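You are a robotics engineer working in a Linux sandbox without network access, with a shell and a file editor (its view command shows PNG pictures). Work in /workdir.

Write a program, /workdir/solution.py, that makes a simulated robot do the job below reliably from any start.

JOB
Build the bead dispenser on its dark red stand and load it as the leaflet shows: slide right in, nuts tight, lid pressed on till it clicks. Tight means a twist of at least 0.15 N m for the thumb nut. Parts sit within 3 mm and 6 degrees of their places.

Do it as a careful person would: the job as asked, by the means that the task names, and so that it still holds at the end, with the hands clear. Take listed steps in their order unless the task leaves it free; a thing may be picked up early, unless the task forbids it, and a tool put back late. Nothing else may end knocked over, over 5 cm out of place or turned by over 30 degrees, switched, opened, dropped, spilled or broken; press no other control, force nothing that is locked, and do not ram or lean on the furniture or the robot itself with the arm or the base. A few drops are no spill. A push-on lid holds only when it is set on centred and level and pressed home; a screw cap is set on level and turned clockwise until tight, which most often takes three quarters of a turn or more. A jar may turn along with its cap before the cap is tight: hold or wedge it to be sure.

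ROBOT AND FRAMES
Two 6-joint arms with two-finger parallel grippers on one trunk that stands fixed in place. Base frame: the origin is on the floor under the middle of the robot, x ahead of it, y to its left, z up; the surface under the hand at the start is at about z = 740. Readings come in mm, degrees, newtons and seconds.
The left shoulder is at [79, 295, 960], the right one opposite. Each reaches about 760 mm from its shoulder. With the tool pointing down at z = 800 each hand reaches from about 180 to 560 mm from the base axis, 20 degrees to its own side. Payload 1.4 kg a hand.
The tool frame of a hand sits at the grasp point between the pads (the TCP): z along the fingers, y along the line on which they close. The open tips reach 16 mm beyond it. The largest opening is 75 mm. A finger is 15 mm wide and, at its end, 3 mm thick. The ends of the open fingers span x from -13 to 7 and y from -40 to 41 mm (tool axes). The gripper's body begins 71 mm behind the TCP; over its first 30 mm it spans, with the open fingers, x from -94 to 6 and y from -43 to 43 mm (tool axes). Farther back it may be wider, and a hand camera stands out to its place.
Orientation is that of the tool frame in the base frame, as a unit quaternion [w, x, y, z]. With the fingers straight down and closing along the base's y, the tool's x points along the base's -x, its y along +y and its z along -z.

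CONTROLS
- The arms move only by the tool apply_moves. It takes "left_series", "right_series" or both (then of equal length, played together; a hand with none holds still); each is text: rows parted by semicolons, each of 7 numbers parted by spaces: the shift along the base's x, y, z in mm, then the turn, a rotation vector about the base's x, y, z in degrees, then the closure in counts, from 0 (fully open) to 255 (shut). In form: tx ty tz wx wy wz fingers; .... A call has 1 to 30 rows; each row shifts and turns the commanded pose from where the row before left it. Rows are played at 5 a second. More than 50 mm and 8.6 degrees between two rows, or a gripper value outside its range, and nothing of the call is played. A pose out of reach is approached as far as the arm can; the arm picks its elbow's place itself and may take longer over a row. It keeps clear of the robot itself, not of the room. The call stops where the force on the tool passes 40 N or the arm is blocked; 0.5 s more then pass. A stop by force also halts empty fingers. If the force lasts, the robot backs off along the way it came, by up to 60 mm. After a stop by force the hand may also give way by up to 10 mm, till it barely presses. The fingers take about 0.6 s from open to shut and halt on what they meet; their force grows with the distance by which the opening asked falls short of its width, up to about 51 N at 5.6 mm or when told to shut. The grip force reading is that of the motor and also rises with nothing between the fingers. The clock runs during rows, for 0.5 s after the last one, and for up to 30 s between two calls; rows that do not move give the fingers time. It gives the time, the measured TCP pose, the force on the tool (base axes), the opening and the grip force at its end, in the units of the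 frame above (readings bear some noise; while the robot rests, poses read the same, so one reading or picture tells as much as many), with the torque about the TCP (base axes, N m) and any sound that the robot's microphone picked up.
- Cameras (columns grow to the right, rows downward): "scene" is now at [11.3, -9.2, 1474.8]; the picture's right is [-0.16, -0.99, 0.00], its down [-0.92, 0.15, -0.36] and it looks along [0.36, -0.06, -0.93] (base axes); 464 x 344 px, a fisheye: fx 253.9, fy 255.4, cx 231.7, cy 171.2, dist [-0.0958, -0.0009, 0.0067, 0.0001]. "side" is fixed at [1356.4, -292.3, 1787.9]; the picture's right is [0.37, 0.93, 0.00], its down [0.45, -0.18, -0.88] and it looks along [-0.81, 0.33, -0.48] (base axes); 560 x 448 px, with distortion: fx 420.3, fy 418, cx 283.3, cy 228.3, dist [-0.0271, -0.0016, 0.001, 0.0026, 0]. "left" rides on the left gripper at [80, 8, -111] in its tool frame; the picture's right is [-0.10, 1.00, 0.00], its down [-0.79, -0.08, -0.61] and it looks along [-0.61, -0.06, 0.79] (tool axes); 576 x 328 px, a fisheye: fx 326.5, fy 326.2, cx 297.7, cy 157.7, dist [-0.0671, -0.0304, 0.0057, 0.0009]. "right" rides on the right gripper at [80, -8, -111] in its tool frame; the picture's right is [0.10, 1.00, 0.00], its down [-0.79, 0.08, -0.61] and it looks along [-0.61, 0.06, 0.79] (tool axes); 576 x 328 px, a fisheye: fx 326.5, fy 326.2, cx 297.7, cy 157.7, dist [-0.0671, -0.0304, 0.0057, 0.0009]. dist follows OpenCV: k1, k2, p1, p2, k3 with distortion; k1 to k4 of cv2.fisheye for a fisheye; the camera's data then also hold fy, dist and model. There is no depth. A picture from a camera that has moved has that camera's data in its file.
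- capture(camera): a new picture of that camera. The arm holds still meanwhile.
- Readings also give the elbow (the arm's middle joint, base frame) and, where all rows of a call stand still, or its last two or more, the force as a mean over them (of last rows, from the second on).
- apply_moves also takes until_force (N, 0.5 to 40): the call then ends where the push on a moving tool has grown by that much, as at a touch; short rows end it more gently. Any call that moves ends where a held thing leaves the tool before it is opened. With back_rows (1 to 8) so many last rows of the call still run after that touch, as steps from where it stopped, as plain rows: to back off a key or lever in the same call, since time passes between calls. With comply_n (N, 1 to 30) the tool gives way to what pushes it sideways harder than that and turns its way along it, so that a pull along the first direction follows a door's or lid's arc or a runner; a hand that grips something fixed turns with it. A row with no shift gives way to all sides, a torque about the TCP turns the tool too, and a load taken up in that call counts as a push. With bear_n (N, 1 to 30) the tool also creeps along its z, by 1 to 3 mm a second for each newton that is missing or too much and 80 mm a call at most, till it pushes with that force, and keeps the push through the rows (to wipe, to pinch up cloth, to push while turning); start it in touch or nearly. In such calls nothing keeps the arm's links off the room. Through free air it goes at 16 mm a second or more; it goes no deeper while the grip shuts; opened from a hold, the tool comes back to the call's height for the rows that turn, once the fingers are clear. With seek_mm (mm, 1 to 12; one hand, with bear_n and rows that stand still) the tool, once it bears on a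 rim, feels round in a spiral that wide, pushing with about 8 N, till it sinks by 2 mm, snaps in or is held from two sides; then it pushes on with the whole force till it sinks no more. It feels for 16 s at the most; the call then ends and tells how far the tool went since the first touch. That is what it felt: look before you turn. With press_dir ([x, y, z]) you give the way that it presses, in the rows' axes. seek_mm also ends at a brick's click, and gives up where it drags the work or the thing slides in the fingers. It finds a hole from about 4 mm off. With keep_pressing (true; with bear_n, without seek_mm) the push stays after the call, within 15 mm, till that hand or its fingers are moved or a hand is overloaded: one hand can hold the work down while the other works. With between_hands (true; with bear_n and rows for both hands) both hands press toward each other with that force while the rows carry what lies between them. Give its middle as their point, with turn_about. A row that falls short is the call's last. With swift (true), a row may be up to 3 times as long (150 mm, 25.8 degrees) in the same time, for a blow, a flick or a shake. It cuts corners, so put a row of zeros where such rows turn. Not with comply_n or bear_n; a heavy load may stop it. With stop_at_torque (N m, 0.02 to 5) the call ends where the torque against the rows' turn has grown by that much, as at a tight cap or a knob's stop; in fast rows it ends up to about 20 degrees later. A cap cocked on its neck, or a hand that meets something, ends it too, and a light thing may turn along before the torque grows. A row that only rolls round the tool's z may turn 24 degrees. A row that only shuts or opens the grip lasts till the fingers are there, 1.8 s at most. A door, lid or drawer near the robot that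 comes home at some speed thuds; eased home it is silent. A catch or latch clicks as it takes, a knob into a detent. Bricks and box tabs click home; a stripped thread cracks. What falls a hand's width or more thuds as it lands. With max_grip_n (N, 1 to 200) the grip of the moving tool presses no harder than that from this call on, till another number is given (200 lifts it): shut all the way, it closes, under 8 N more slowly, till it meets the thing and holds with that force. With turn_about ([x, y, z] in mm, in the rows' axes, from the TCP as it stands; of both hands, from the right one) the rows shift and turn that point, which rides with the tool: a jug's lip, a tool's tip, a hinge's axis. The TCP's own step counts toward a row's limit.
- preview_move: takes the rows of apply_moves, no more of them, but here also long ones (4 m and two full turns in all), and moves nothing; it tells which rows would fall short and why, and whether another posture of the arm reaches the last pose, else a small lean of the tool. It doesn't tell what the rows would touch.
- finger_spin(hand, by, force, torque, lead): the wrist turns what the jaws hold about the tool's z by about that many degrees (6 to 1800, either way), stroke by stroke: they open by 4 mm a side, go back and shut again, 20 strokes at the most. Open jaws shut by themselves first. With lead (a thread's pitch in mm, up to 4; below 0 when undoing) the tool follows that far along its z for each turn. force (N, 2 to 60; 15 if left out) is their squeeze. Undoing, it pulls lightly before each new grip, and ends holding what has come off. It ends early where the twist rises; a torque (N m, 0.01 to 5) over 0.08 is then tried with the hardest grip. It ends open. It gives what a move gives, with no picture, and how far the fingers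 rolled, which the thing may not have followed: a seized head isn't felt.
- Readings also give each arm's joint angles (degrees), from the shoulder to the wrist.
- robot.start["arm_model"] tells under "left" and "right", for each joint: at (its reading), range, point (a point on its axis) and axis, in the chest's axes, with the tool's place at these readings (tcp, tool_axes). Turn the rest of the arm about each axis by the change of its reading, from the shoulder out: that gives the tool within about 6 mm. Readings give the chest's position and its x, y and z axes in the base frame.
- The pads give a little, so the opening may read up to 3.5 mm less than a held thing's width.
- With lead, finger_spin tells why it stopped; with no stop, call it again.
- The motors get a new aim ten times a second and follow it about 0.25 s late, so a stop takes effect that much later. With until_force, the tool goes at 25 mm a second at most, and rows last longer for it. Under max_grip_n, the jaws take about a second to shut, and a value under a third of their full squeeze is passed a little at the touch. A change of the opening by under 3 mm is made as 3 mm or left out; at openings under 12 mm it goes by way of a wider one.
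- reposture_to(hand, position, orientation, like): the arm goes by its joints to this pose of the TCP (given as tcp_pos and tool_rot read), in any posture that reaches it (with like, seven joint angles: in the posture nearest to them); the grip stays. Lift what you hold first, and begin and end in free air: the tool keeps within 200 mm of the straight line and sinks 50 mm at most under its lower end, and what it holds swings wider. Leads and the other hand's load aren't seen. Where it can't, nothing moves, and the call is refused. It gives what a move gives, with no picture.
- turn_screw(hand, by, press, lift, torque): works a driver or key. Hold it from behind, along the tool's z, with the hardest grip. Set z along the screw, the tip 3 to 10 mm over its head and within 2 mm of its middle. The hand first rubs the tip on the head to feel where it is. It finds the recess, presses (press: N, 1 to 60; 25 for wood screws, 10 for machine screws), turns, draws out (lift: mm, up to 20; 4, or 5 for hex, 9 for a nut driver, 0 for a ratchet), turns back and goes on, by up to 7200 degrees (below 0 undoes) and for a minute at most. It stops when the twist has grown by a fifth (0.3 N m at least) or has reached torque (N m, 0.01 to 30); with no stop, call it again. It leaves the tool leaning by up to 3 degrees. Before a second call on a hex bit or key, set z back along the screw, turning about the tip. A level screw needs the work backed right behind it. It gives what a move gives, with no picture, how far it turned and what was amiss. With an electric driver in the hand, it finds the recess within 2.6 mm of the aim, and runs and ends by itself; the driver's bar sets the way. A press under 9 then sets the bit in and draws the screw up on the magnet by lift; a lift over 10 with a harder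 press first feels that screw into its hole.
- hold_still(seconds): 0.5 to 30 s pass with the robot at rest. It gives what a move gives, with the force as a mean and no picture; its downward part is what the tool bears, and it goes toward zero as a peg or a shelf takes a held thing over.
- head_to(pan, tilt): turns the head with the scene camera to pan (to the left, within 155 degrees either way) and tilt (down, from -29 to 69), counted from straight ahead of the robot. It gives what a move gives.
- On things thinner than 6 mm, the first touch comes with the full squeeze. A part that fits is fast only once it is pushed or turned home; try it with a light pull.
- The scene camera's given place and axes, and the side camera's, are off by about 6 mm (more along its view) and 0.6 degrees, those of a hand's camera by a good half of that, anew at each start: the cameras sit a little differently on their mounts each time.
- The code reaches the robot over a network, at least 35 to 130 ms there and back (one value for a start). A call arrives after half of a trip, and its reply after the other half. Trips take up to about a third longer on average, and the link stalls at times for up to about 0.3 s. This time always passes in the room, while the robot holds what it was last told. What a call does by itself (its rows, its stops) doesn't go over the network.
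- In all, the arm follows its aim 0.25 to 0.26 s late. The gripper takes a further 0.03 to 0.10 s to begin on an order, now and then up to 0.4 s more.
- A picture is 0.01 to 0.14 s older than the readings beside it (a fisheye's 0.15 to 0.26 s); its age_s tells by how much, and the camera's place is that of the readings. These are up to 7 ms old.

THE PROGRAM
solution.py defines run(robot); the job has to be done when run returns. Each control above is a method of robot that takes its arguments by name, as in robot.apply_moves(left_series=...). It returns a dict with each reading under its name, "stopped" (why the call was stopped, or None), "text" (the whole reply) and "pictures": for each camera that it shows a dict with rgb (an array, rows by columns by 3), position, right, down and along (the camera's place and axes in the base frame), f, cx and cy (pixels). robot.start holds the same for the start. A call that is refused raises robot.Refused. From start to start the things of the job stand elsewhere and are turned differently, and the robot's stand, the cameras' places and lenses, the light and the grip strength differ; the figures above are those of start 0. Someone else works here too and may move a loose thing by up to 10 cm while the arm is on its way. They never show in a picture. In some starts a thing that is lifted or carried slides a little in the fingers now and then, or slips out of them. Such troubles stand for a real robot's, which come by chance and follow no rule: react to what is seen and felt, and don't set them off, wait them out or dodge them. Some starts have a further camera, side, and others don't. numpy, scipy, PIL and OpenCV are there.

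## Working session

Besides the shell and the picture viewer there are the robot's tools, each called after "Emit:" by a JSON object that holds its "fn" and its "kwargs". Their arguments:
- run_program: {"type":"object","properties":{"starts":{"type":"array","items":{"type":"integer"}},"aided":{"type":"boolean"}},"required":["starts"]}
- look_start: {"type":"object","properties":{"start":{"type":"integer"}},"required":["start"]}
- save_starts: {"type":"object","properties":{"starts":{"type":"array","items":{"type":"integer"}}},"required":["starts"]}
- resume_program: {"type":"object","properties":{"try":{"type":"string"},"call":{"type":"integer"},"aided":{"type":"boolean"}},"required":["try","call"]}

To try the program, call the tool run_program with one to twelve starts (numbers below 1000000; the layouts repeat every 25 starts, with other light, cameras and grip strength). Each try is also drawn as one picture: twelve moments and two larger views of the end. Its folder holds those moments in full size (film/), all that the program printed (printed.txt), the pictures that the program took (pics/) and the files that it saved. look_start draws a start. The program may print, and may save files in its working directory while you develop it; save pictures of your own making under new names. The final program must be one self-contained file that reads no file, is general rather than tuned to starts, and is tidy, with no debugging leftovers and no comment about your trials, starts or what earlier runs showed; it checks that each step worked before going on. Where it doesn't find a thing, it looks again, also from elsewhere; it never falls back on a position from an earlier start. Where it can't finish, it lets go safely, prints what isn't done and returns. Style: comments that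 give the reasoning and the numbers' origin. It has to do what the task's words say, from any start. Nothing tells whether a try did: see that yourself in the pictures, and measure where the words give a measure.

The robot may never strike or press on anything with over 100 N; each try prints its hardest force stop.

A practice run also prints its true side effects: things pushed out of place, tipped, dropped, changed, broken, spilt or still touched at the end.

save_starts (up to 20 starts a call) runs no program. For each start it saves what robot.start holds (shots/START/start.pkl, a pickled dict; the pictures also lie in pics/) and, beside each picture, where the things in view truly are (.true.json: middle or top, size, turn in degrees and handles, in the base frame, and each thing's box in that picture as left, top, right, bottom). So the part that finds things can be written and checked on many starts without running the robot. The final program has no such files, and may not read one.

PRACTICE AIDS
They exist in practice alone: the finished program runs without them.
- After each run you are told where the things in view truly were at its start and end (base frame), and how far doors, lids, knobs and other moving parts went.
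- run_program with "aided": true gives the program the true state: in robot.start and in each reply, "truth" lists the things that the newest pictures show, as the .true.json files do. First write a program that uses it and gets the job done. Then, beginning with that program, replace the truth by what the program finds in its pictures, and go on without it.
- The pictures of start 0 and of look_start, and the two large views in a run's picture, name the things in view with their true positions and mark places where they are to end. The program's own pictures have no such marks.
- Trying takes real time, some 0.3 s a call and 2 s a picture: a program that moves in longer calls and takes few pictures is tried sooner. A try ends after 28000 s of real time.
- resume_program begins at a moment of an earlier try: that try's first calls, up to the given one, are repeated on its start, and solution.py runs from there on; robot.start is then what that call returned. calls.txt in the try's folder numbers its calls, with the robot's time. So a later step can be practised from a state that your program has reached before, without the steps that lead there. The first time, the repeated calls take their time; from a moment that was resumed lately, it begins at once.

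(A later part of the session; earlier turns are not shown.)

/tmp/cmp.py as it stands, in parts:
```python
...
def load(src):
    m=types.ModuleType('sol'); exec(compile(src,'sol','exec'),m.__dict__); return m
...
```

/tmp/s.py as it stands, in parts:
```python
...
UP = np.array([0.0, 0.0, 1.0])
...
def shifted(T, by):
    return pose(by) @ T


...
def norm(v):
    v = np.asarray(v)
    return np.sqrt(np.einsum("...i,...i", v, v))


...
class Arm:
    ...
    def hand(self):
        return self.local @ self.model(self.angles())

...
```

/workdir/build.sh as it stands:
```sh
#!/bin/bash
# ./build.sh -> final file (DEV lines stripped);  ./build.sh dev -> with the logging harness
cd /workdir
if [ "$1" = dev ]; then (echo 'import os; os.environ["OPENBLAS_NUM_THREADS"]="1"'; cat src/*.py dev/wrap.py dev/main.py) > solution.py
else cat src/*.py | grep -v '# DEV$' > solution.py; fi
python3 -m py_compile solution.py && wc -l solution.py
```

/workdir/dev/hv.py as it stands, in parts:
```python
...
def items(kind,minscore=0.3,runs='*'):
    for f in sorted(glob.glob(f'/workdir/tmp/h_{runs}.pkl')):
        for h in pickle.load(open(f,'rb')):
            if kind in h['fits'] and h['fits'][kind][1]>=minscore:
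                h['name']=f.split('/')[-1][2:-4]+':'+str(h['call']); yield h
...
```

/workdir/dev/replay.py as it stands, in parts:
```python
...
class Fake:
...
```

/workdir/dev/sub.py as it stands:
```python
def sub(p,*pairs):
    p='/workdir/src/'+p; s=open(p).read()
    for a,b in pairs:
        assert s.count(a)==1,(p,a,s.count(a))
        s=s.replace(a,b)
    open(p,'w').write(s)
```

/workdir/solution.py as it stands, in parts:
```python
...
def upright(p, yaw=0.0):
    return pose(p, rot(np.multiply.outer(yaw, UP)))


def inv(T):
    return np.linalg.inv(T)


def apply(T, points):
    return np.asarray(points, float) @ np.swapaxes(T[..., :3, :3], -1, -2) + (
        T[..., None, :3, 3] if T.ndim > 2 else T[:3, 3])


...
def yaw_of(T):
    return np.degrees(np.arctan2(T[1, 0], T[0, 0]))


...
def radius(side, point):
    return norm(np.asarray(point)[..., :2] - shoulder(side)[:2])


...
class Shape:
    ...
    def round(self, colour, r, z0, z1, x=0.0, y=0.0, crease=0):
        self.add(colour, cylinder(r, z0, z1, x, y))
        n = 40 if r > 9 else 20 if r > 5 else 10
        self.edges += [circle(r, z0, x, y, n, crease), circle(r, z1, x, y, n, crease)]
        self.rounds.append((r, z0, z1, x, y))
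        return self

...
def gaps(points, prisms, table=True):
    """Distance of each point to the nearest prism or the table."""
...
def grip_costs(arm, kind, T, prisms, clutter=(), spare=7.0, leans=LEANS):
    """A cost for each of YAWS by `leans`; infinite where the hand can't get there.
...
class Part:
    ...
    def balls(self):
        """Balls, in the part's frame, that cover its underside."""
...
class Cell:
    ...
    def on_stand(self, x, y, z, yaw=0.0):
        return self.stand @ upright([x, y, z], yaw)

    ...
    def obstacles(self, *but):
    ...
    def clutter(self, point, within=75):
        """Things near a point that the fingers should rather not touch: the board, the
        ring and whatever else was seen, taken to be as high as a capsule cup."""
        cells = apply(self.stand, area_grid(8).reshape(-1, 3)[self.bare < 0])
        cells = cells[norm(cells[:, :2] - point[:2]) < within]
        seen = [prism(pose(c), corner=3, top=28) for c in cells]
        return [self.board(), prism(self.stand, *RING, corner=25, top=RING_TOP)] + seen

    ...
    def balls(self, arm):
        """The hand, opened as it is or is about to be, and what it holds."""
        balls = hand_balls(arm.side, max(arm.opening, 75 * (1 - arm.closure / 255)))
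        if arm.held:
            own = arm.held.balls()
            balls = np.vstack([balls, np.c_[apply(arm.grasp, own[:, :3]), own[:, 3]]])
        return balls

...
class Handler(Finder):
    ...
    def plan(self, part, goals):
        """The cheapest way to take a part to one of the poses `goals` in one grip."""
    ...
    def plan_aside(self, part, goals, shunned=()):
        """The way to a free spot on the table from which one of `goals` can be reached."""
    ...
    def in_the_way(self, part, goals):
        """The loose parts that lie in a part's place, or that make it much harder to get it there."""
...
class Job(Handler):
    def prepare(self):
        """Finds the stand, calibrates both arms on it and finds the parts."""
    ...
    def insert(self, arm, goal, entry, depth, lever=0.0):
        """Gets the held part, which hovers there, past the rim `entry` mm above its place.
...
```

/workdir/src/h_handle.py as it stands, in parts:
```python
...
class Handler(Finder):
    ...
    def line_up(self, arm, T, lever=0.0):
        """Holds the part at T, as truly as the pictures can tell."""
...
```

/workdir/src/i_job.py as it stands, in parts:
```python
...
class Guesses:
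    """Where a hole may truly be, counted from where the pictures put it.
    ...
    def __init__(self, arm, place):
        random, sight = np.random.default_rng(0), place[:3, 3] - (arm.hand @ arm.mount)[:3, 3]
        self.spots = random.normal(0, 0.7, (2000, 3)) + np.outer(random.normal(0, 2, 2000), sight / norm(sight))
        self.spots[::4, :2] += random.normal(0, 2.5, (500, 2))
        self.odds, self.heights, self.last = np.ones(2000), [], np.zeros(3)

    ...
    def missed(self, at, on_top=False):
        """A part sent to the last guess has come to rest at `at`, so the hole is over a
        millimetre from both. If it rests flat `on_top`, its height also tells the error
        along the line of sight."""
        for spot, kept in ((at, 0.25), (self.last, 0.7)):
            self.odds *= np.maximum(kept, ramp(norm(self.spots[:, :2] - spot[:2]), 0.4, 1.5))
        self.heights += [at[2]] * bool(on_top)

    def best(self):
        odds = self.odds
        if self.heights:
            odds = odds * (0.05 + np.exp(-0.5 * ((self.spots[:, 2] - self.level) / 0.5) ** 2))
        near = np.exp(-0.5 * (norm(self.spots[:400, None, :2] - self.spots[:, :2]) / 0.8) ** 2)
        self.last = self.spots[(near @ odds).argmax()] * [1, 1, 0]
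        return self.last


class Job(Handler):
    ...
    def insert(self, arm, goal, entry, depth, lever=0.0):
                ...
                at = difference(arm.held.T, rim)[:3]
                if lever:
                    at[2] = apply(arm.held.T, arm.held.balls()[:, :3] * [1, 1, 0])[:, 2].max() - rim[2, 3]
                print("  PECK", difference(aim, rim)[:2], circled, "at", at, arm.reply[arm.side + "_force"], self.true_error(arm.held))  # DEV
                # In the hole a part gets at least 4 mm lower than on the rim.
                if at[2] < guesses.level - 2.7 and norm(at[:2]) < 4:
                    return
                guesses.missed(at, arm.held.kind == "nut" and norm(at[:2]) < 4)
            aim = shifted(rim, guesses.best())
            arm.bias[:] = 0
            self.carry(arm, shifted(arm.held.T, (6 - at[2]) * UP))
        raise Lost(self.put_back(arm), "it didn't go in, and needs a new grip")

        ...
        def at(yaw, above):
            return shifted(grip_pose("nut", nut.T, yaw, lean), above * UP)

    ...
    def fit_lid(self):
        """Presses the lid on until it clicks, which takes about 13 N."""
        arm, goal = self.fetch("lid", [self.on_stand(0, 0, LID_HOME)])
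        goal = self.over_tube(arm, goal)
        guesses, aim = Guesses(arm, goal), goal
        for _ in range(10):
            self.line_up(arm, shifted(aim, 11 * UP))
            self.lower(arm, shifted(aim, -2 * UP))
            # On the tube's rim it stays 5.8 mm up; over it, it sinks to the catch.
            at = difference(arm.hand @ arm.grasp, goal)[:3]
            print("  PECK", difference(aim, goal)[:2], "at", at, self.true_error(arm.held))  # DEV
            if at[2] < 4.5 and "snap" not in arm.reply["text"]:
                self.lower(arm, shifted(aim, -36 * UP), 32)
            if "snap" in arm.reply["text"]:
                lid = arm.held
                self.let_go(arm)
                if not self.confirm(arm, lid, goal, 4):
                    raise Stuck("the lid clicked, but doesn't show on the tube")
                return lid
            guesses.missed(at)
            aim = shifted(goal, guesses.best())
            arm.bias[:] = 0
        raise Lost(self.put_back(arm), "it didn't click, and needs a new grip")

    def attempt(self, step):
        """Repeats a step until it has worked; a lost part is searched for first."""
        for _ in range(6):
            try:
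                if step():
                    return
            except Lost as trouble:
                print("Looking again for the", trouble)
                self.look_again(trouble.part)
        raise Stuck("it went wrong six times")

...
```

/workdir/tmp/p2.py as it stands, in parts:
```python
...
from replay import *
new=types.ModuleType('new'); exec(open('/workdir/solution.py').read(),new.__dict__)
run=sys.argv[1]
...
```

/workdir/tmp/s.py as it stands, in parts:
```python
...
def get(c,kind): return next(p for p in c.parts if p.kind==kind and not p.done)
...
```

```bash
cd /workdir; ls shots/0 shots/0/pics; python3 - <<'E'
import json,glob
for f in sorted(glob.glob('/workdir/shots/3/pics/*scene*.true.json')):
    d=json.load(open(f)); 
    for t in (d if isinstance(d,list) else d['things']): print({k:v for k,v in t.items() if k not in('box',)})
E
cat dev/wrap.py | head -70; cat dev/truth.py
```

```text
shots/0:
pics
start.pkl

shots/0/pics:
000_left.json
000_left.png
000_left.true.json
000_right.json
000_right.png
000_right.true.json
000_scene.json
000_scene.png
000_scene.true.json
000_side.json
000_side.png
000_side.true.json
{'name': 'dispenser slide', 'centre': [402.0, 277.0, 759.0], 'size': [135.0, 34.0, 37.0], 'yaw': 88.0, 'tilt': 0, 'foot_top_z': [740.0, 777.0]}
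{'name': 'dispenser cover', 'centre': [628.0, 183.0, 750.0], 'size': [116.0, 80.0, 21.0], 'yaw': 76.0, 'tilt': 0, 'foot_top_z': [740.0, 761.0]}
{'name': 'dispenser tube', 'centre': [552.0, -107.0, 781.0], 'size': [40.0, 40.0, 82.0], 'yaw': 164.0, 'tilt': 0, 'foot_top_z': [740.0, 822.0]}
{'name': 'catch cup', 'centre': [306.0, -82.0, 749.0], 'size': [44.0, 44.0, 19.0], 'yaw': -45.0, 'tilt': 0, 'foot_top_z': [740.0, 759.0]}
{'name': 'gumball bead', 'centre': [492.0, -2.0, 754.0], 'size': [20.0, 20.0, 20.0], 'yaw': -109.0, 'tilt': 0, 'foot_top_z': [744.0, 764.0]}
{'name': 'gumball bead', 'centre': [452.0, -139.0, 762.0], 'size': [20.0, 20.0, 20.0], 'yaw': -141.0, 'tilt': 0, 'foot_top_z': [752.0, 772.0]}
{'name': 'gumball bead', 'centre': [405.0, -196.0, 750.0], 'size': [20.0, 20.0, 20.0], 'yaw': 139.0, 'tilt': 0, 'foot_top_z': [740.0, 760.0]}
{'name': 'thumb nut', 'centre': [413.0, 54.0, 747.0], 'size': [22.0, 22.0, 14.0], 'yaw': -170.0, 'tilt': 0, 'foot_top_z': [740.0, 754.0]}
{'name': 'thumb nut', 'centre': [518.0, 218.0, 747.0], 'size': [22.0, 22.0, 14.0], 'yaw': -85.0, 'tilt': 0, 'foot_top_z': [740.0, 754.0]}
{'name': 'dispenser lid', 'centre': [491.0, -271.0, 746.0], 'size': [42.0, 42.0, 13.0], 'yaw': 12.0, 'tilt': 0, 'foot_top_z': [740.0, 753.0]}
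{'name': 'capsule cup', 'centre': [535.0, -448.0, 754.0], 'size': [44.0, 44.0, 28.0], 'yaw': -90.0, 'tilt': 0, 'foot_top_z': [740.0, 768.0]}
{'name': 'capsule cup', 'centre': [580.0, -375.0, 754.0], 'size': [44.0, 44.0, 28.0], 'yaw': -90.0, 'tilt': 0, 'foot_top_z': [740.0, 768.0]}
{'name': 'puffy flower charm', 'centre': [594.0, -535.0, 746.0], 'size': [23.0, 23.0, 12.0], 'yaw': -60.0, 'tilt': 0, 'foot_top_z': [740.0, 752.0]}
{'name': 'capsule cup', 'centre': [615.0, -450.0, 754.0], 'size': [44.0, 44.0, 28.0], 'yaw': -90.0, 'tilt': 0, 'foot_top_z': [740.0, 768.0]}
{'name': 'bead rest', 'centre': [470.0, -152.0, 747.0], 'size': [150.0, 50.0, 15.0], 'yaw': -92.0, 'tilt': 0, 'foot_top_z': [740.0, 755.0]}
{'name': 'puffy heart charm', 'centre': [605.0, -600.0, 746.0], 'size': [23.0, 23.0, 12.0], 'yaw': -85.0, 'tilt': 0, 'foot_top_z': [740.0, 752.0]}


# ---- dev harness
import pickle, os, time, traceback
np.set_printoptions(precision=2,suppress=True,linewidth=170)
class Logged:
    def __init__(s,robot,replay=None):
        s._r=robot; s.Refused=robot.Refused; s.start=robot.start; s.log=[('start',{},s._pack(robot.start))]; s.truth=robot.start.get('truth')
    def _pack(s,r):
        r=dict(r)
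        if 'pictures' in r:
            r['pictures']={k:dict(p,rgb=cv2.imencode('.png',p['rgb'])[1].tobytes()) for k,p in r['pictures'].items()}
        return r
    def __getattr__(s,name):
        def call(**kw):
            try: r=getattr(s._r,name)(**kw)
            except s.Refused as e:
                s.log.append((name,kw,('refused',str(e)))); print('REFUSED',name,e); raise
            s.log.append((name,kw,s._pack(r)))
            if 'truth' in r: s.truth=r['truth']
            return r
        return call
    def note(s,k,v): s.log.append(('note',k,v))
    def save(s): pickle.dump(s.log,open('log.pkl','wb'))
"""truth.py RUN name lo hi : true places of a thing in the logged replies, with openings."""
import sys,pickle
L=[e for e in pickle.load(open(sys.argv[1]+'/log.pkl','rb')) if e[0]!='note']
for i in range(int(sys.argv[3]),min(int(sys.argv[4])+1,len(L))):
    r=L[i][2]
    if isinstance(r,tuple): continue
    t=[(t['centre'],t['tilt']) for t in r.get('truth',[]) if sys.argv[2] in t['name']]
    print(i,L[i][0][:5],r.get('left_opening'),r.get('right_opening'),r.get('left_grip_force'),r.get('right_grip_force'),t)
```

```bash
cd /workdir; ls runs | tr '\n' ' '; cat dev/replay.py | head -50; du -sh runs; df -h . | tail -1
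```

```text
002_start1 003_start1 004_start1 005_start1 006_start1 006_start2 006_start3 007_start14 007_start17 007_start6 008_start14 008_start17 008_start5 008_start6 009_start13 009_start14 009_start17 010_start12 010_start13 010_start14 010_start17 011_start12 011_start14 011_start17 012_start0 012_start14 012_start2 012_start3 012_start4 012_start5 012_start8 012_start9 013_start12 013_start14 013_start17 013_start3 013_start5 014_start17 015_start0 015_start14 015_start17 015_start2 015_start3 015_start5 016_start0 016_start14 016_start27 016_start3 016_start42 016_start5 017_start42 018_start0 018_start16 018_start3 018_start42 018_start7 018_start9 019_start0 020_start0 020_start10 020_start11 020_start15 020_start18 020_start7 021_start1 021_start19 021_start4 021_start6 022_start4 023_start6 024_start1 024_start11 024_start12 024_start4 024_start6 024_start8 025_start1 025_start13 025_start19 025_start4 026_start38 026_start44 026_start50 026_start55 026_start57 026_start64 027_start52 027_start53 027_start59 027_start60 027_start63 027_start65 import os; os.environ["OPENBLAS_NUM_THREADS"]="1"
"""replay.py RUN [--src FILE] : re-runs a logged try offline; collects views with their fits in VIEWS."""
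import sys,pickle,types,io,contextlib,os,numpy as np,cv2
np.set_printoptions(precision=2,suppress=True,linewidth=170)
def unpack(r):
    r=dict(r)
    if 'pictures' in r: r['pictures']={k:dict(p,rgb=cv2.imdecode(np.frombuffer(p['rgb'],np.uint8),1)) for k,p in r['pictures'].items()}
    return r
class End(BaseException): pass
class Fake:
    class Refused(Exception): pass
    def __init__(s,log): s.L=[e for e in log if e[0]!='note']; s.start=unpack(s.L[0][2]); s.i=0
    def __getattr__(s,name):
        def call(**kw):
            s.i+=1
            if s.i>=len(s.L): raise End('log ends')
            n,k,r=s.L[s.i]
            if n!=name: raise End(f'diverged at call {s.i}: {name} vs {n}')
            if isinstance(r,tuple): raise s.Refused(r[1])
            return unpack(r)
        return call
def replay(run,src=None,quiet=True,upto=None):
    m=types.ModuleType('sol'); exec(compile(open(src or run+'/solution.py').read(),'sol','exec'),m.__dict__)
    fake=Fake(pickle.load(open(run+'/log.pkl','rb')))
    if upto: fake.L=fake.L[:upto+1]
    m.time=types.SimpleNamespace(sleep=lambda t:0,time=__import__('time').time,process_time=__import__('time').process_time)
    rec={}; init=m.View.__init__; fit=m.View.fit; cur=[None]
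    def init2(s,picture,*a,**k): init(s,picture,*a,**k); s.call=fake.i; rec[fake.i]=dict(picture=picture,fits=[],T=s.T,hand=s.hand,opening=s.opening)
    def fit2(s,shape,T0,doubt,others=(),*a,**k):
        f=fit(s,shape,T0,doubt,others,*a,**k); rec[s.call]['fits'].append((shape,T0,f,list(others),s.T,s.hand)); return f
    m.View.__init__=init2; m.View.fit=fit2; cwd=os.getcwd(); os.chdir('/tmp')
    try:
        with contextlib.redirect_stdout(io.StringIO() if quiet else sys.stdout): m.run(fake)
    except End as e: print(e)
    os.chdir(cwd); m.View.__init__=init; m.View.fit=fit
    return m,rec,fake
def overlay(m,r,call,s=1.5,minscore=0.0):
    v=m.View(r['picture'],r['T'],r['hand'],r['opening']); im=cv2.resize(r['picture']['rgb'][...,::-1],None,fx=s,fy=s,interpolation=cv2.INTER_CUBIC).copy()
    last={}
    for e in r['fits']:
        k=(id(e[0]),tuple(np.round(e[2].T[:2,3]/25))) if e[0].ball or len(e[0].solids)<4 else id(e[0])
        if k not in last or e[2].score*e[2].count**.5>=.95*last[k][2].score*last[k][2].count**.5: last[k]=e
    txt=str(call)
    for n,(shape,T0,f,others,T,hand) in enumerate(last.values()):
        if f.score<minscore: continue
        v.T,v.hand=T,hand; E,_=v.visible_edges(shape,f.T,getattr(v,'blockers',getattr(v,'surroundings',0))(others)); col=[(0,255,0),(255,255,0),(0,0,255),(255,0,255),(0,160,255)][n%5]
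        if len(E):
            for u in v.in_picture(E,f.T)[0]: cv2.circle(im,tuple(np.round((u+.5)*s-.5).astype(int)),1,col,-1)
        txt+=f' | {f.score:.2f}/{f.count}'
    if r['hand'] is not None: im=cv2.rotate(im,cv2.ROTATE_180).copy()
5.4G	runs
/dev/vda        252G  7.0G   75G   9% /
```

```bash
cd /workdir; mkdir -p tmp/prep; cat > dev/cache_prep.py <<'E'
"""cache_prep.py RUN.. : caches what prepare() found."""
import sys; sys.path.insert(0,'/workdir/dev')
from replay import *
for run in sys.argv[1:]:
    m=types.ModuleType('sol'); exec(compile(open(run+'/solution.py').read(),'sol','exec'),m.__dict__)
    fake=Fake(pickle.load(open(run+'/log.pkl','rb'))); m.time=types.SimpleNamespace(sleep=lambda t:0,process_time=lambda:0)
    j=m.Job(fake)
    try:
        with contextlib.redirect_stdout(io.StringIO()): j.prepare()
    except BaseException as e: print(run,'failed',e); continue
    pickle.dump(dict(stand=j.stand,bare=j.bare,parts=[(p.kind,p.T) for p in j.parts],err={s:a.errors for s,a in j.arms.items()},start=fake.start),open('/workdir/tmp/prep/'+os.path.basename(run)+'.pkl','wb'))
E
(python3 dev/cache_prep.py runs/024_* runs/026_* &  python3 dev/cache_prep.py runs/027_* runs/020_* runs/021_start19; wait) ; ls tmp/prep
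```

```text
020_start0.pkl
020_start10.pkl
020_start11.pkl
020_start15.pkl
020_start18.pkl
020_start7.pkl
021_start19.pkl
024_start1.pkl
024_start11.pkl
024_start12.pkl
024_start4.pkl
024_start6.pkl
024_start8.pkl
026_start38.pkl
026_start44.pkl
026_start50.pkl
026_start55.pkl
026_start57.pkl
026_start64.pkl
027_start52.pkl
027_start53.pkl
027_start59.pkl
027_start60.pkl
027_start63.pkl
027_start65.pkl
```

```bash
cd /workdir; grep -H "isn't where it was" runs/0{1,2}*/out.txt | sed 's/out.txt://; s/Looking again for the//' | cut -c1-90; python3 dev/truth.py runs/027_start59 nut 0 400 | awk '{$1=$2=$3=$4=$5=$6=""; print}' | uniq | head -20
```

```text
runs/013_start5/ nut: it isn't where it was
runs/015_start2/ slide: it isn't where it was
runs/015_start3/ cover: it isn't where it was
runs/016_start27/ nut: it isn't where it was
runs/016_start42/ slide: it isn't where it was
runs/016_start5/ bead: it isn't where it was
runs/018_start16/ slide: it isn't where it was
runs/018_start3/ nut: it isn't where it was
runs/020_start18/ slide: it isn't where it was #62
runs/021_start1/skip slide slide: it isn't where it was #184
runs/024_start1/ cup: it isn't where it was #422
runs/024_start11/ cup: it isn't where it was #438
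runs/024_start12/ nut: it isn't where it was #115
runs/024_start12/ nut: it isn't where it was #125
runs/024_start4/ nut: it isn't where it was #312
runs/024_start8/ slide: it isn't where it was #40
runs/025_start1/Looking again for nut: it isn't where it was [([428.0, 72.0, 747.0], 0), (
runs/026_start44/ tube: it isn't where it was #489
runs/026_start64/ slide: it isn't where it was #45
runs/026_start64/ cup: it isn't where it was #498
runs/027_start52/ slide: it isn't where it was #64
runs/027_start53/ bead: it isn't where it was #502
runs/027_start53/ bead: it isn't where it was #512
runs/027_start53/ bead: it isn't where it was #522
runs/027_start60/ cover: it isn't where it was #77
      [([440.0, -93.0, 747.0], 0), ([579.0, -206.0, 747.0], 0)]
      [([440.0, -92.0, 748.0], 1), ([579.0, -206.0, 747.0], 0)]
      [([440.0, -91.0, 786.0], 0), ([579.0, -206.0, 747.0], 0)]
      [([544.0, -352.0, 900.0], 1), ([579.0, -206.0, 747.0], 0)]
      [([545.0, -352.0, 901.0], 1), ([579.0, -206.0, 747.0], 0)]
      [([541.0, -352.0, 859.0], 2), ([579.0, -206.0, 747.0], 0)]
      [([543.0, -352.0, 853.0], 2), ([579.0, -206.0, 747.0], 0)]
      [([543.0, -354.0, 852.0], 2), ([579.0, -206.0, 747.0], 0)]
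      [([543.0, -354.0, 851.0], 2), ([579.0, -206.0, 747.0], 0)]
      [([543.0, -354.0, 849.0], 2), ([579.0, -206.0, 747.0], 0)]
      [([543.0, -353.0, 843.0], 3), ([579.0, -206.0, 747.0], 0)]
      [([543.0, -352.0, 840.0], 0), ([579.0, -206.0, 747.0], 0)]
      [([543.0, -352.0, 841.0], 0), ([579.0, -206.0, 747.0], 0)]
      [([543.0, -353.0, 840.0], 0), ([579.0, -206.0, 747.0], 0)]
      [([543.0, -353.0, 841.0], 1), ([579.0, -206.0, 747.0], 0)]
      [([543.0, -352.0, 841.0], 1), ([579.0, -206.0, 747.0], 0)]
      [([543.0, -352.0, 840.0], 0), ([579.0, -206.0, 747.0], 0)]
      [([543.0, -352.0, 841.0], 0), ([579.0, -206.0, 747.0], 0)]
      [([543.0, -352.0, 840.0], 0), ([579.0, -206.0, 747.0], 0)]
      [([543.0, -352.0, 839.0], 0), ([579.0, -206.0, 747.0], 0)]
```

```bash
cd /workdir; cat > dev/mc.py <<'E'
"""mc.py SEED N : feasibility of displaced parts."""
import os; os.environ["OPENBLAS_NUM_THREADS"]="1"
import sys,types,pickle,glob,numpy as np,io,contextlib
np.set_printoptions(precision=0,suppress=True,linewidth=200)
new=types.ModuleType('new'); exec(open('/workdir/solution.py').read(),new.__dict__)
rng=np.random.default_rng(int(sys.argv[1])); files=sorted(glob.glob('/workdir/tmp/prep/*.pkl')); order=['slide','cover','nut','cup','tube','bead','lid']
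bad=0;N=int(sys.argv[2])
for it in range(N):
    f=files[rng.integers(len(files))]; d=pickle.load(open(f,'rb'))
    J=new.Job(types.SimpleNamespace(start=d['start'])); J.stand=d['stand']; J.bare=d['bare']
    for s in J.arms: J.arms[s].errors=d['err'][s]
    k=order[rng.integers(7)]
    J.parts=[new.Part(a,T) for a,T in d['parts'] if a=='rest' or order.index(a)>=order.index(k)]
    for a,T in (('cover',J.on_stand(0,0,81.7)),('tube',J.on_stand(0,0,87.7)),('cup',J.on_stand(*new.RING,4))):
        if order.index(a)<order.index(k): p=new.Part(a,T); p.done=True; J.parts.append(p)
    ps=[p for p in J.parts if p.kind==k]; p=ps[rng.integers(len(ps))]; T0=p.T
    for _ in range(100):
        a=rng.uniform(0,2*np.pi); T=new.upright([*(T0[:2,3]+rng.uniform(50,100)*np.array([np.cos(a),np.sin(a)])),740],new.yaw_of(T0)+rng.uniform(-20,20))
        b=p.balls()
        if (new.gaps(new.apply(T,b[:,:3]*[1,1,0]+[0,0,1]),J.obstacles(p)+J.clutter(T[:3,3]),table=False)-b[:,3]).min()>5: break
    p.T=T
    g={'slide':[J.on_stand(22,0,60)],'cover':[J.on_stand(0,0,81.7,y) for y in (0,180)],'nut':[J.on_stand(45,28,87.7)],'cup':[J.on_stand(*new.RING,4)],'tube':[J.on_stand(0,0,87.7)],'bead':[J.on_stand(0,0,172)],'lid':[J.on_stand(0,0,164)]}[k]
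    c=J.plan(p,g).cost
    if c>25:
        c2=J.plan_aside(p,g).cost
        if c2>30:
            free=min(new.grip_costs(a,k,T,[]).min() for a in J.arms.values())
            way=[o.kind for o in J.in_the_way(p,g)]
            bad+=1; print(os.path.basename(f),k,T0[:2,3],T[:2,3],'stand',new.apply(new.inv(J.stand),T[:3,3])[:2],round(c,1),round(c2,1),'free',round(free,1),'r',min(new.radius(s,T[:3,3]) for s in J.arms).round(),way,flush=True)
print(bad,'of',N)
E
(timeout 550 python3 dev/mc.py 1 400 > /tmp/mc1 & timeout 550 python3 dev/mc.py 2 400 > /tmp/mc2; wait); cat /tmp/mc1 /tmp/mc2
```

```text
027_start65.pkl lid [630.06  27.3 ] [682.5  110.67] stand [ 24.36 122.79] inf inf free 5.6 r 651.0 []
026_start44.pkl cup [663.   -37.29] [ 698.66 -113.53] stand [242.1  138.64] inf inf free 5.0 r 665.0 ['tube']
024_start4.pkl slide [643.95 -20.89] [676.04  34.32] stand [-315.13 -109.93] inf inf free inf r 671.0 []
024_start8.pkl cup [687.92 308.12] [759.23 292.96] stand [362.15 134.64] 25.5 31.5 free 14.8 r 699.0 []
024_start4.pkl cover [ 616.41 -316.55] [ 693.67 -368.46] stand [-41.54 186.19] inf inf free 4.0 r 637.0 []
026_start64.pkl cup [602.92  27.7 ] [653.12  54.51] stand [ 27.51 145.89] 41.6 47.6 free 4.5 r 642.0 []
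026_start57.pkl cup [631.29  -3.34] [688.98   9.24] stand [114.38  85.01] inf inf free 7.7 r 693.0 []
020_start7.pkl cup [645.8    7.29] [694.12  25.15] stand [109.29  76.32] inf inf free 6.7 r 691.0 []
024_start1.pkl lid [660.07 130.56] [638.68 194.35] stand [28.34 86.59] inf inf free 3.5 r 588.0 []
026_start64.pkl cup [602.92  27.7 ] [659.43  47.48] stand [ 34.57 152.17] inf inf free 5.0 r 650.0 []
020_start15.pkl nut [653.58 224.26] [622.11 159.99] stand [-19.1   70.83] inf inf free 3.5 r 579.0 []
020_start11.pkl cup [611.07 217.  ] [667.51 199.44] stand [ -7.7  152.62] inf inf free 3.6 r 616.0 []
020_start7.pkl cup [645.8    7.29] [718.52  20.07] stand [114.37 100.72] inf inf free inf r 716.0 []
020_start7.pkl cup [645.8    7.29] [699.41  30.97] stand [103.47  81.6 ] inf inf free 6.9 r 694.0 []
027_start65.pkl lid [630.06  27.3 ] [642.76 103.53] stand [31.29 83.01] inf inf free 4.0 r 615.0 []
020_start15.pkl lid [618.87  36.06] [642.69  94.97] stand [46.15 90.66] inf inf free 4.5 r 618.0 []
027_start65.pkl nut [662.06 218.4 ] [655.6 133.5] stand [ 1.4  96.01] inf inf free 4.1 r 618.0 []
021_start19.pkl cup [660.55 -30.36] [705.34  34.32] stand [103.36 146.23] 26.1 32.1 free 7.1 r 698.0 []
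026_start44.pkl cup [663.   -37.29] [704.84  -7.5 ] stand [136.04 144.19] inf inf free 35.8 r 708.0 []
024_start12.pkl bead [516.67  43.27] [589.55 102.34] stand [38.52 75.32] inf inf free 3.0 r 565.0 []
027_start59.pkl slide [626.87 -14.22] [690.14  46.5 ] stand [-338.35 -153.77] inf inf free inf r 679.0 []
020_start7.pkl cup [645.8    7.29] [717.47  12.09] stand [122.36  99.66] inf inf free inf r 718.0 []
22 of 400
027_start65.pkl nut [662.06 218.4 ] [662.26 139.68] stand [ -4.75 102.7 ] inf inf free 4.4 r 623.0 []
020_start7.pkl cup [645.8    7.29] [741.01 -12.25] stand [146.7  123.19] inf inf free inf r 739.0 []
020_start11.pkl cup [611.07 217.  ] [666.11 199.77] stand [ -8.02 151.22] inf inf free 3.5 r 614.0 []
027_start65.pkl nut [662.06 218.4 ] [661.25 167.57] stand [-32.64 101.83] 33.3 41.8 free 4.0 r 616.0 []
024_start1.pkl lid [660.07 130.56] [654.28 218.81] stand [  3.95 102.31] inf inf free 3.5 r 600.0 []
020_start11.pkl cup [611.07 217.  ] [657.24 248.65] stand [-56.88 142.19] inf inf free 3.4 r 599.0 []
027_start65.pkl lid [630.06  27.3 ] [658.29 116.79] stand [18.12 98.62] inf inf free 4.5 r 626.0 []
026_start50.pkl cup [599.06  70.8 ] [578.16 117.17] stand [-40.63  76.3 ] inf 36.9 free 2.5 r 549.0 []
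027_start52.pkl nut [679.55  97.8 ] [680.14  45.13] stand [-64.14  77.23] inf inf free 7.0 r 670.0 []
027_start59.pkl slide [626.87 -14.22] [683.28  56.68] stand [-340.68 -165.83] inf inf free inf r 669.0 []
024_start4.pkl cover [ 616.41 -316.55] [ 582.07 -253.1 ] stand [-44.87  25.73] inf inf free 0.1 r 524.0 []
020_start18.pkl lid [633.38 -21.9 ] [687.52  30.98] stand [161.66 136.59] inf inf free inf r 683.0 []
024_start4.pkl slide [643.95 -20.89] [697.32  18.31] stand [-318.74  -83.55] inf inf free inf r 697.0 []
026_start57.pkl cup [631.29  -3.34] [710.47  12.1 ] stand [111.32 106.47] inf inf free inf r 711.0 []
14 of 400
```

```bash
cd /workdir; cat > /tmp/t.py <<'E'
import pickle,glob,numpy as np,os
for run in sorted(glob.glob('/workdir/runs/0[12]*')):
    if not os.path.exists(run+'/log.pkl') or '025_' in run: continue
    try: L=[e for e in pickle.load(open(run+'/log.pkl','rb')) if e[0]!='note']
    except Exception: continue
    last={}
    for i,e in enumerate(L):
        r=e[2]
        if isinstance(r,tuple) or 'truth' not in r: continue
        cur={}
        for t in r['truth']: cur.setdefault(t['name'],[]).append(t['centre'])
        for n,cs in cur.items():
            if n in last and len(last[n])==len(cs):
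                A,B=np.array(last[n]),np.array(cs); D=np.linalg.norm(A[:,None]-B[None],axis=2)
                ia,ib=D.min(1).argmax(),D.min(0).argmax()
                if D.min(1).max()>25 and abs(A[ia,2]-B[ib,2])<14 and A[ia,2]<790 and D[ia,ib]<130:
                    rad=lambda p:min(np.hypot(p[0]-60,p[1]-s*300) for s in(1,-1))
                    print(os.path.basename(run),i,n,A[ia],B[ib],round(D[ia,ib]),'r',round(rad(A[ia])),round(rad(B[ib])))
            if len(cs)>=len(last.get(n,[])): last[n]=cs
E
python3 /tmp/t.py
```

```text
010_start12 313 catch cup [ 589. -117.  749.] [ 578. -179.  750.] 63 r 560 532
010_start12 486 gumball bead [467.  17. 756.] [518. -63. 750.] 95 r 496 516
011_start17 386 gumball bead [ 491. -298.  751.] [ 549. -241.  750.] 81 r 431 493
012_start0 2 capsule cup [ 530. -325.  754.] [ 485. -398.  754.] 86 r 471 436
012_start2 12 capsule cup [ 585. -498.  754.] [ 630. -425.  754.] 86 r 561 584
013_start14 650 gumball bead [529. 165. 757.] [567. 281. 750.] 122 r 488 507
015_start0 2 capsule cup [ 530. -325.  754.] [ 485. -398.  754.] 86 r 471 436
015_start2 12 capsule cup [ 585. -498.  754.] [ 630. -425.  754.] 86 r 561 584
015_start2 41 dispenser slide [445. 218. 759.] [377. 182. 759.] 77 r 394 338
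015_start3 105 dispenser cover [628. 183. 750.] [616. 235. 750.] 53 r 580 560
016_start27 151 thumb nut [493. 161. 747.] [441. 111. 747.] 72 r 455 425
016_start27 152 thumb nut [441. 111. 747.] [422.  92. 747.] 27 r 425 418
016_start42 38 dispenser slide [443.  -5. 759.] [489. -57. 759.] 69 r 483 493
016_start5 436 catch cup [337. -22. 786.] [ 393. -103.  790.] 99 r 392 387
018_start0 2 capsule cup [ 530. -325.  754.] [ 485. -398.  754.] 86 r 471 436
018_start16 58 dispenser slide [ 261. -211.  759.] [ 318. -228.  759.] 59 r 220 268
018_start16 465 catch cup [314. -47. 786.] [401. -58. 791.] 88 r 359 418
018_start7 48 dispenser slide [521. 411. 759.] [490. 501. 759.] 95 r 474 475
020_start0 2 capsule cup [ 530. -325.  754.] [ 485. -398.  754.] 86 r 471 436
020_start10 2 capsule cup [ 580. -375.  754.] [ 535. -448.  754.] 86 r 525 498
020_start18 59 dispenser slide [349. 423. 759.] [287. 452. 759.] 68 r 314 273
020_start18 492 catch cup [454. 200. 789.] [481. 145. 790.] 61 r 406 449
021_start1 69 dispenser slide [447. 426. 759.] [524. 418. 759.] 77 r 407 479
021_start4 75 gumball bead [ 532. -179.  754.] [ 510. -114.  750.] 69 r 487 487
024_start1 419 catch cup [350.  33. 749.] [284.  68. 749.] 75 r 394 322
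024_start1 440 catch cup [283.  68. 788.] [379.  13. 785.] 111 r 322 429
024_start11 435 catch cup [601. 206. 749.] [611. 179. 749.] 29 r 549 564
024_start11 436 catch cup [611. 179. 749.] [622. 148. 749.] 33 r 564 582
024_start4 309 thumb nut [ 643. -218.  747.] [ 661. -195.  747.] 29 r 589 610
024_start8 37 dispenser slide [129. 524. 759.] [ 98. 572. 759.] 57 r 234 275
026_start38 507 catch cup [411.  91. 789.] [429. 147. 793.] 59 r 409 399
026_start64 42 dispenser slide [291. 345. 759.] [349. 351. 759.] 58 r 235 293
027_start52 12 capsule cup [ 585. -498.  754.] [ 630. -425.  754.] 86 r 561 584
027_start52 61 dispenser slide [445. 218. 759.] [441. 286. 759.] 68 r 394 381
027_start60 74 dispenser cover [542. 357. 750.] [597. 341. 751.] 57 r 485 539
027_start63 503 catch cup [414.  87. 789.] [429. 146. 794.] 61 r 413 400
```

```bash
cd /workdir; for r in runs/02[467]_*; do echo "== $r"; awk '/STEP lid/{f=1} f' $r/out.txt | grep -E "TAKE|mouth|PECK" | cut -c1-170; done; grep -n "def true_error" -A22 dev/main.py
```

```text
== runs/024_start1
TAKE lid left 11.7 40 110 [660.07 130.56 741.77] #596
  mouth 0.41 91 [-0.57 -1.32  0.91] #611
  PECK [0. 0.] at [ 2.3  -1.37  7.01] TRUE [-1.4 -6.9  5.7] tilt 2 #629
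  PECK [-0.65  0.77] at [ 1.18 -0.14  7.31] TRUE [-1.  -6.   5.4] tilt 2 #648
  PECK [-1.19  1.25] at [0.27 0.79 2.25] TRUE [-0.1 -5.3 10.8] tilt 2 #659
== runs/024_start11
TAKE lid left 7.3 25 60 [557.38  13.59 740.54] #635
  mouth 0.7 73 [ 1.59  1.97 -0.04] #649
  PECK [0. 0.] at [ 0.03 -0.14  0.14] TRUE [-2.6  0.4  9.2] tilt 1 #669
== runs/024_start12
TAKE lid left 9.0 -15 300 [531.84  11.8  739.31] #626
  mouth 0.77 23 [ 0.51 -0.96  0.01] #645
  PECK [0. 0.] at [ 0.25 -1.04  0.51] TRUE [-0.9  0.   9.2] tilt 1 #656
== runs/024_start4
TAKE lid right 3.5 0 175 [ 534.89 -398.24  739.99] #685
  mouth 0.7 50 [0.73 1.06 0.01] #701
  PECK [0. 0.] at [ 0.27 -0.11 -0.58]  #710
== runs/024_start6
TAKE lid left 9.1 35 55 [558.12 -61.35 739.55] #627
  mouth 0.4 90 [1.67 2.9  0.18] #647
  PECK [0. 0.] at [ 1.92 -0.77  2.56] TRUE [-6.4 -4.6  7.5] tilt 2 #663
== runs/024_start8
TAKE lid left 3.4 0 160 [594.36 321.66 739.72] #587
  mouth 0.69 50 [ 1.29 -0.42 -0.25] #603
  PECK [0. 0.] at [ 0.91 -0.39  1.08]  #617
== runs/026_start38
TAKE lid left 9.0 35 95 [619.85  69.74 739.94] #862
  mouth 0.57 81 [-1.58  2.27  0.76] #877
  PECK [0. 0.] at [-0.07 -0.88  0.33] TRUE [-3.9 -1.5 10.6] tilt 1 #901
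== runs/026_start44
TAKE lid left 8.3 30 55 [555.83 -44.89 740.44] #639
  mouth 0.49 78 [0.21 4.04 0.47] #656
  PECK [0. 0.] at [-0.18  0.02  1.72] TRUE [-3.8  1.7 10.2] tilt 1 #676
== runs/026_start50
TAKE lid right 10.0 40 125 [ 444.13 -179.43  739.56] #651
  mouth 0.34 75 [ 0.8  -2.16 -0.51] #668
  PECK [0. 0.] at [0.79 1.23 5.65] TRUE [2.9 1.3 4.9] tilt 1 #685
  PECK [-0.81 -0.65] at [1.3  1.38 1.25] TRUE [ 2.9 -1.7 10.1] tilt 1 #694
== runs/026_start55
TAKE lid right 7.6 30 175 [ 536.13 -207.25  739.77] #634
  mouth 0.53 77 [ 0.75 -0.62  0.27] #648
  PECK [0. 0.] at [0.49 0.53 0.66] TRUE [ 2.4 -2.   9. ] tilt 2 #671
== runs/026_start57
TAKE lid right 14.6 20 105 [ 583.93 -146.73  738.9 ] #721
TAKE lid left 9.6 40 5 [379.86   2.4  740.  ] #738
  mouth 0.26 86 [-0.6   2.42 -0.85] #752
  PECK [0. 0.] at [-0.29 -0.09 -0.01] TRUE [-2.   0.5  8.6] tilt 1 #775
== runs/026_start64
TAKE lid right 11.0 45 155 [ 598.55 -108.9   739.  ] #706
  mouth 0.52 103 [ 0.79 -1.72 -0.97] #722
  PECK [0. 0.] at [1.84 1.36 1.02] TRUE [ 2.6 -2.2  8.7] tilt 1 #733
== runs/027_start52
TAKE lid right 12.0 45 115 [ 631.75 -158.65  740.1 ] #742
  mouth 0.37 85 [ 0.76 -1.99  0.21] #755
  PECK [0. 0.] at [2.98 1.32 6.15] TRUE [ 4.6 -7.   3.9] tilt 0 #773
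  PECK [0.43 0.27] at [1.74 0.65 6.07] TRUE [ 3.2 -4.9  5.6] tilt 1 #792
  PECK [-1.35 -0.43] at [1.47 0.94 6.58] TRUE [ 4.4 -6.   4.4] tilt 0 #805
  PECK [-1.47 -0.74] at [1.13 0.51 6.08] TRUE [ 4.  -5.1  5.5] tilt 0 #814
  PECK [-1.03 -0.43] at [0.96 0.09 5.87] TRUE [ 3.6 -4.6  4.6] tilt 0 #823
  PECK [-2.44 -1.18] at [-0.47  0.41  6.25] TRUE [ 4.9 -5.3  4.7] tilt 0 #833
  PECK [-2.44 -1.18] at [-1.16 -0.93  2.69] TRUE [ 2.9 -4.1  9.8] tilt 1 #844
== runs/027_start53
TAKE lid right 11.6 45 125 [ 490.17 -275.11  741.24] #731
  mouth 0.25 103 [ 1.52 -1.69  0.6 ] #747
  PECK [0. 0.] at [1.79 2.04 6.66] TRUE [ 4.8 -5.3  6.6] tilt 1 #768
  PECK [-0.03  0.14] at [1.69 1.22 7.09] TRUE [ 6.7 -5.   4.8] tilt 1 #788
  PECK [-1.36 -0.89] at [0.46 0.74 6.49] TRUE [ 6.1 -5.2  4.6] tilt 1 #798
  PECK [-1.35 -0.98] at [0.44 0.38 6.74] TRUE [ 7.1 -4.9  4.7] tilt 1 #816
  PECK [-2.14 -1.59] at [-0.16 -0.94  3.03] TRUE [ 5.4 -4.8 10.4] tilt 1 #827
== runs/027_start59
== runs/027_start60
TAKE lid right 10.5 40 125 [ 593.94 -243.44  740.98] #669
  mouth 0.46 85 [-0.42  0.15  0.67] #685
  PECK [0. 0.] at [1.72 0.78 4.75] TRUE [ 1.8 -3.8  5.4] tilt 1 #694
  PECK [-0.48 -0.33] at [1.64 0.75 1.67] TRUE [ 3.  -1.9 10. ] tilt 1 #713
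== runs/027_start63
TAKE lid left 9.0 35 95 [622.31  76.71 739.96] #678
  mouth 0.47 77 [-0.4  -0.13  0.62] #696
  PECK [0. 0.] at [1.55 0.6  5.42] TRUE [-0.9 -3.3  5.3] tilt 2 #710
  PECK [-0.59 -0.29] at [0.98 0.42 1.6 ] TRUE [-2.4 -2.4 12.1] tilt 1 #727
== runs/027_start65
TAKE lid right 16.3 50 130 [630.06  27.3  739.78] #702
  mouth 0.51 101 [ 0.78 -2.98  0.21] #720
  PECK [0. 0.] at [1.41 1.27 5.06] TRUE [ 5.  -1.5  5.1] tilt 1 #739
  PECK [-0.55 -0.3 ] at [1.2  1.29 0.75] TRUE [ 5.1 -1.6 10.8] tilt 1 #755
```

```bash
cd /workdir; cat > /tmp/e.py <<'E'
from sub import sub
sub('i_job.py',
('''        guesses, aim = Guesses(arm, goal), goal
        for _ in range(10):
            self.line_up(arm, shifted(aim, 11 * UP))
''','''        # The push drives a leaning hand outward, at 45 degrees by over a millimetre.
        guesses, drift = Guesses(arm, goal), 1.7 * arm.hand[:3, 2] * [1, 1, 0]
        for _ in range(10):
            aim = shifted(goal, guesses.last - drift)
            self.line_up(arm, shifted(aim, 11 * UP))
'''),
('''            guesses.missed(at)
            aim = shifted(goal, guesses.best())
''','''            guesses.missed(at)
'''),
('''        self.heights += [at[2]] * bool(on_top)

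    def best(self):
        odds = self.odds
''','''        self.heights += [at[2]] * bool(on_top)
        odds = self.odds
'''),
('''        self.last = self.spots[(near @ odds).argmax()] * [1, 1, 0]
        return self.last
''','''        self.best = self.spots[(near @ odds).argmax()] * [1, 1, 0]
'''),
('self.odds, self.heights, self.last =','self.odds, self.heights, self.best ='),
('(self.last, 0.7))','(self.best, 0.6))'),
('A part sent to the last guess has','A part sent to the best guess has'),
('aim = shifted(goal, guesses.last - drift)','aim = shifted(goal, guesses.best - drift)'),
('aim = shifted(rim, guesses.best())','aim = shifted(rim, guesses.best)'),
)
E
cd dev; PYTHONPATH=. python3 /tmp/e.py; cd ..; sed -n 1,80p src/i_job.py | sed -n 4,36p; cat dev/main.py
```

```text
class Guesses:
    """Where a hole may truly be, counted from where the pictures put it.

    They are off by about 2 mm along the line of sight and by 0.7 mm across it;
    one time in four, when little of the stand shows, by 2.5 mm to any side.
    """

    def __init__(self, arm, place):
        random, sight = np.random.default_rng(0), place[:3, 3] - (arm.hand @ arm.mount)[:3, 3]
        self.spots = random.normal(0, 0.7, (2000, 3)) + np.outer(random.normal(0, 2, 2000), sight / norm(sight))
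        self.spots[::4, :2] += random.normal(0, 2.5, (500, 2))
        self.odds, self.heights, self.best = np.ones(2000), [], np.zeros(3)

    @property
    def level(self):
        """The height of the rim."""
        return max(self.heights, default=0.0)

    def missed(self, at, on_top=False):
        """A part sent to the best guess has come to rest at `at`, so the hole is over a
        millimetre from both. If it rests flat `on_top`, its height also tells the error
        along the line of sight."""
        for spot, kept in ((at, 0.25), (self.best, 0.6)):
            self.odds *= np.maximum(kept, ramp(norm(self.spots[:, :2] - spot[:2]), 0.4, 1.5))
        self.heights += [at[2]] * bool(on_top)
        odds = self.odds
        if self.heights:
            odds = odds * (0.05 + np.exp(-0.5 * ((self.spots[:, 2] - self.level) / 0.5) ** 2))
        near = np.exp(-0.5 * (norm(self.spots[:400, None, :2] - self.spots[:, :2]) / 0.8) ** 2)
        self.best = self.spots[(near @ odds).argmax()] * [1, 1, 0]



KIND={'dispenser slide':'slide','dispenser cover':'cover','dispenser tube':'tube','catch cup':'cup','gumball bead':'bead','thumb nut':'nut','dispenser lid':'lid','bead rest':'rest'}
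HH={'nut':7,'tube':41,'lid':6.5,'cup':9.3,'cover':10.4,'slide':18.5,'bead':9.7}
def _true_error(c,part):
    """believed minus true in the stand frame (needs the stand's true place from tmp/true_stands.json), then true tilt"""
    R=c.robot
    if not R.truth: return ''
    import json
    TS=json.load(open('/workdir/tmp/true_stands.json'))
    t=min(TS,key=lambda t:norm(np.subtract(t[:2],c.stand[:2,3])))
    if norm(np.subtract(t[:2],c.stand[:2,3]))>22: return ''
    S=upright([*t[:2],TABLE],t[2]); P=apply(inv(c.stand)@part.T,[0,0,HH[part.kind]])
    L=[(P-apply(inv(S),t['centre']),t['tilt']) for t in R.truth if KIND.get(t['name'])==part.kind]
    if not L: return ''
    e,tilt=min(L,key=lambda e:norm(e[0])); return f'TRUE {e.round(1)} tilt {tilt}'
Handler.true_error=_true_error
_run=run
def run(robot):
    import contextlib,sys
    cv2.setNumThreads(1)
    if type(robot).__name__!='Fake':
        import resource; resource.setrlimit(resource.RLIMIT_DATA,(1500<<20,1500<<20))
    if type(robot).__name__!='Fake' and robot.start['clock']>0:
        pics={k:robot.capture(camera=k)['pictures'][k] for k in SIDE}
        class P:
            def __getattr__(s,n,r=robot): return getattr(r,n)
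        start=dict(robot.hold_still(seconds=.5),pictures=pics); robot=P(); robot.start=start
    R=Logged(robot)
    import builtins
    globals()['print']=lambda *a,**k: builtins.print(*a,f'#{len(R.log)-1}',**k)
    with open('out.txt','w',buffering=1) as f, contextlib.redirect_stdout(sys.stdout if type(robot).__name__=='Fake' else f):
        try: _run(R)
        except Exception: traceback.print_exc(file=sys.stdout)
        print('cpu',time.process_time())
    R.save()
```

```bash
cd /workdir; ./build.sh dev
```

```text
2219 solution.py
```

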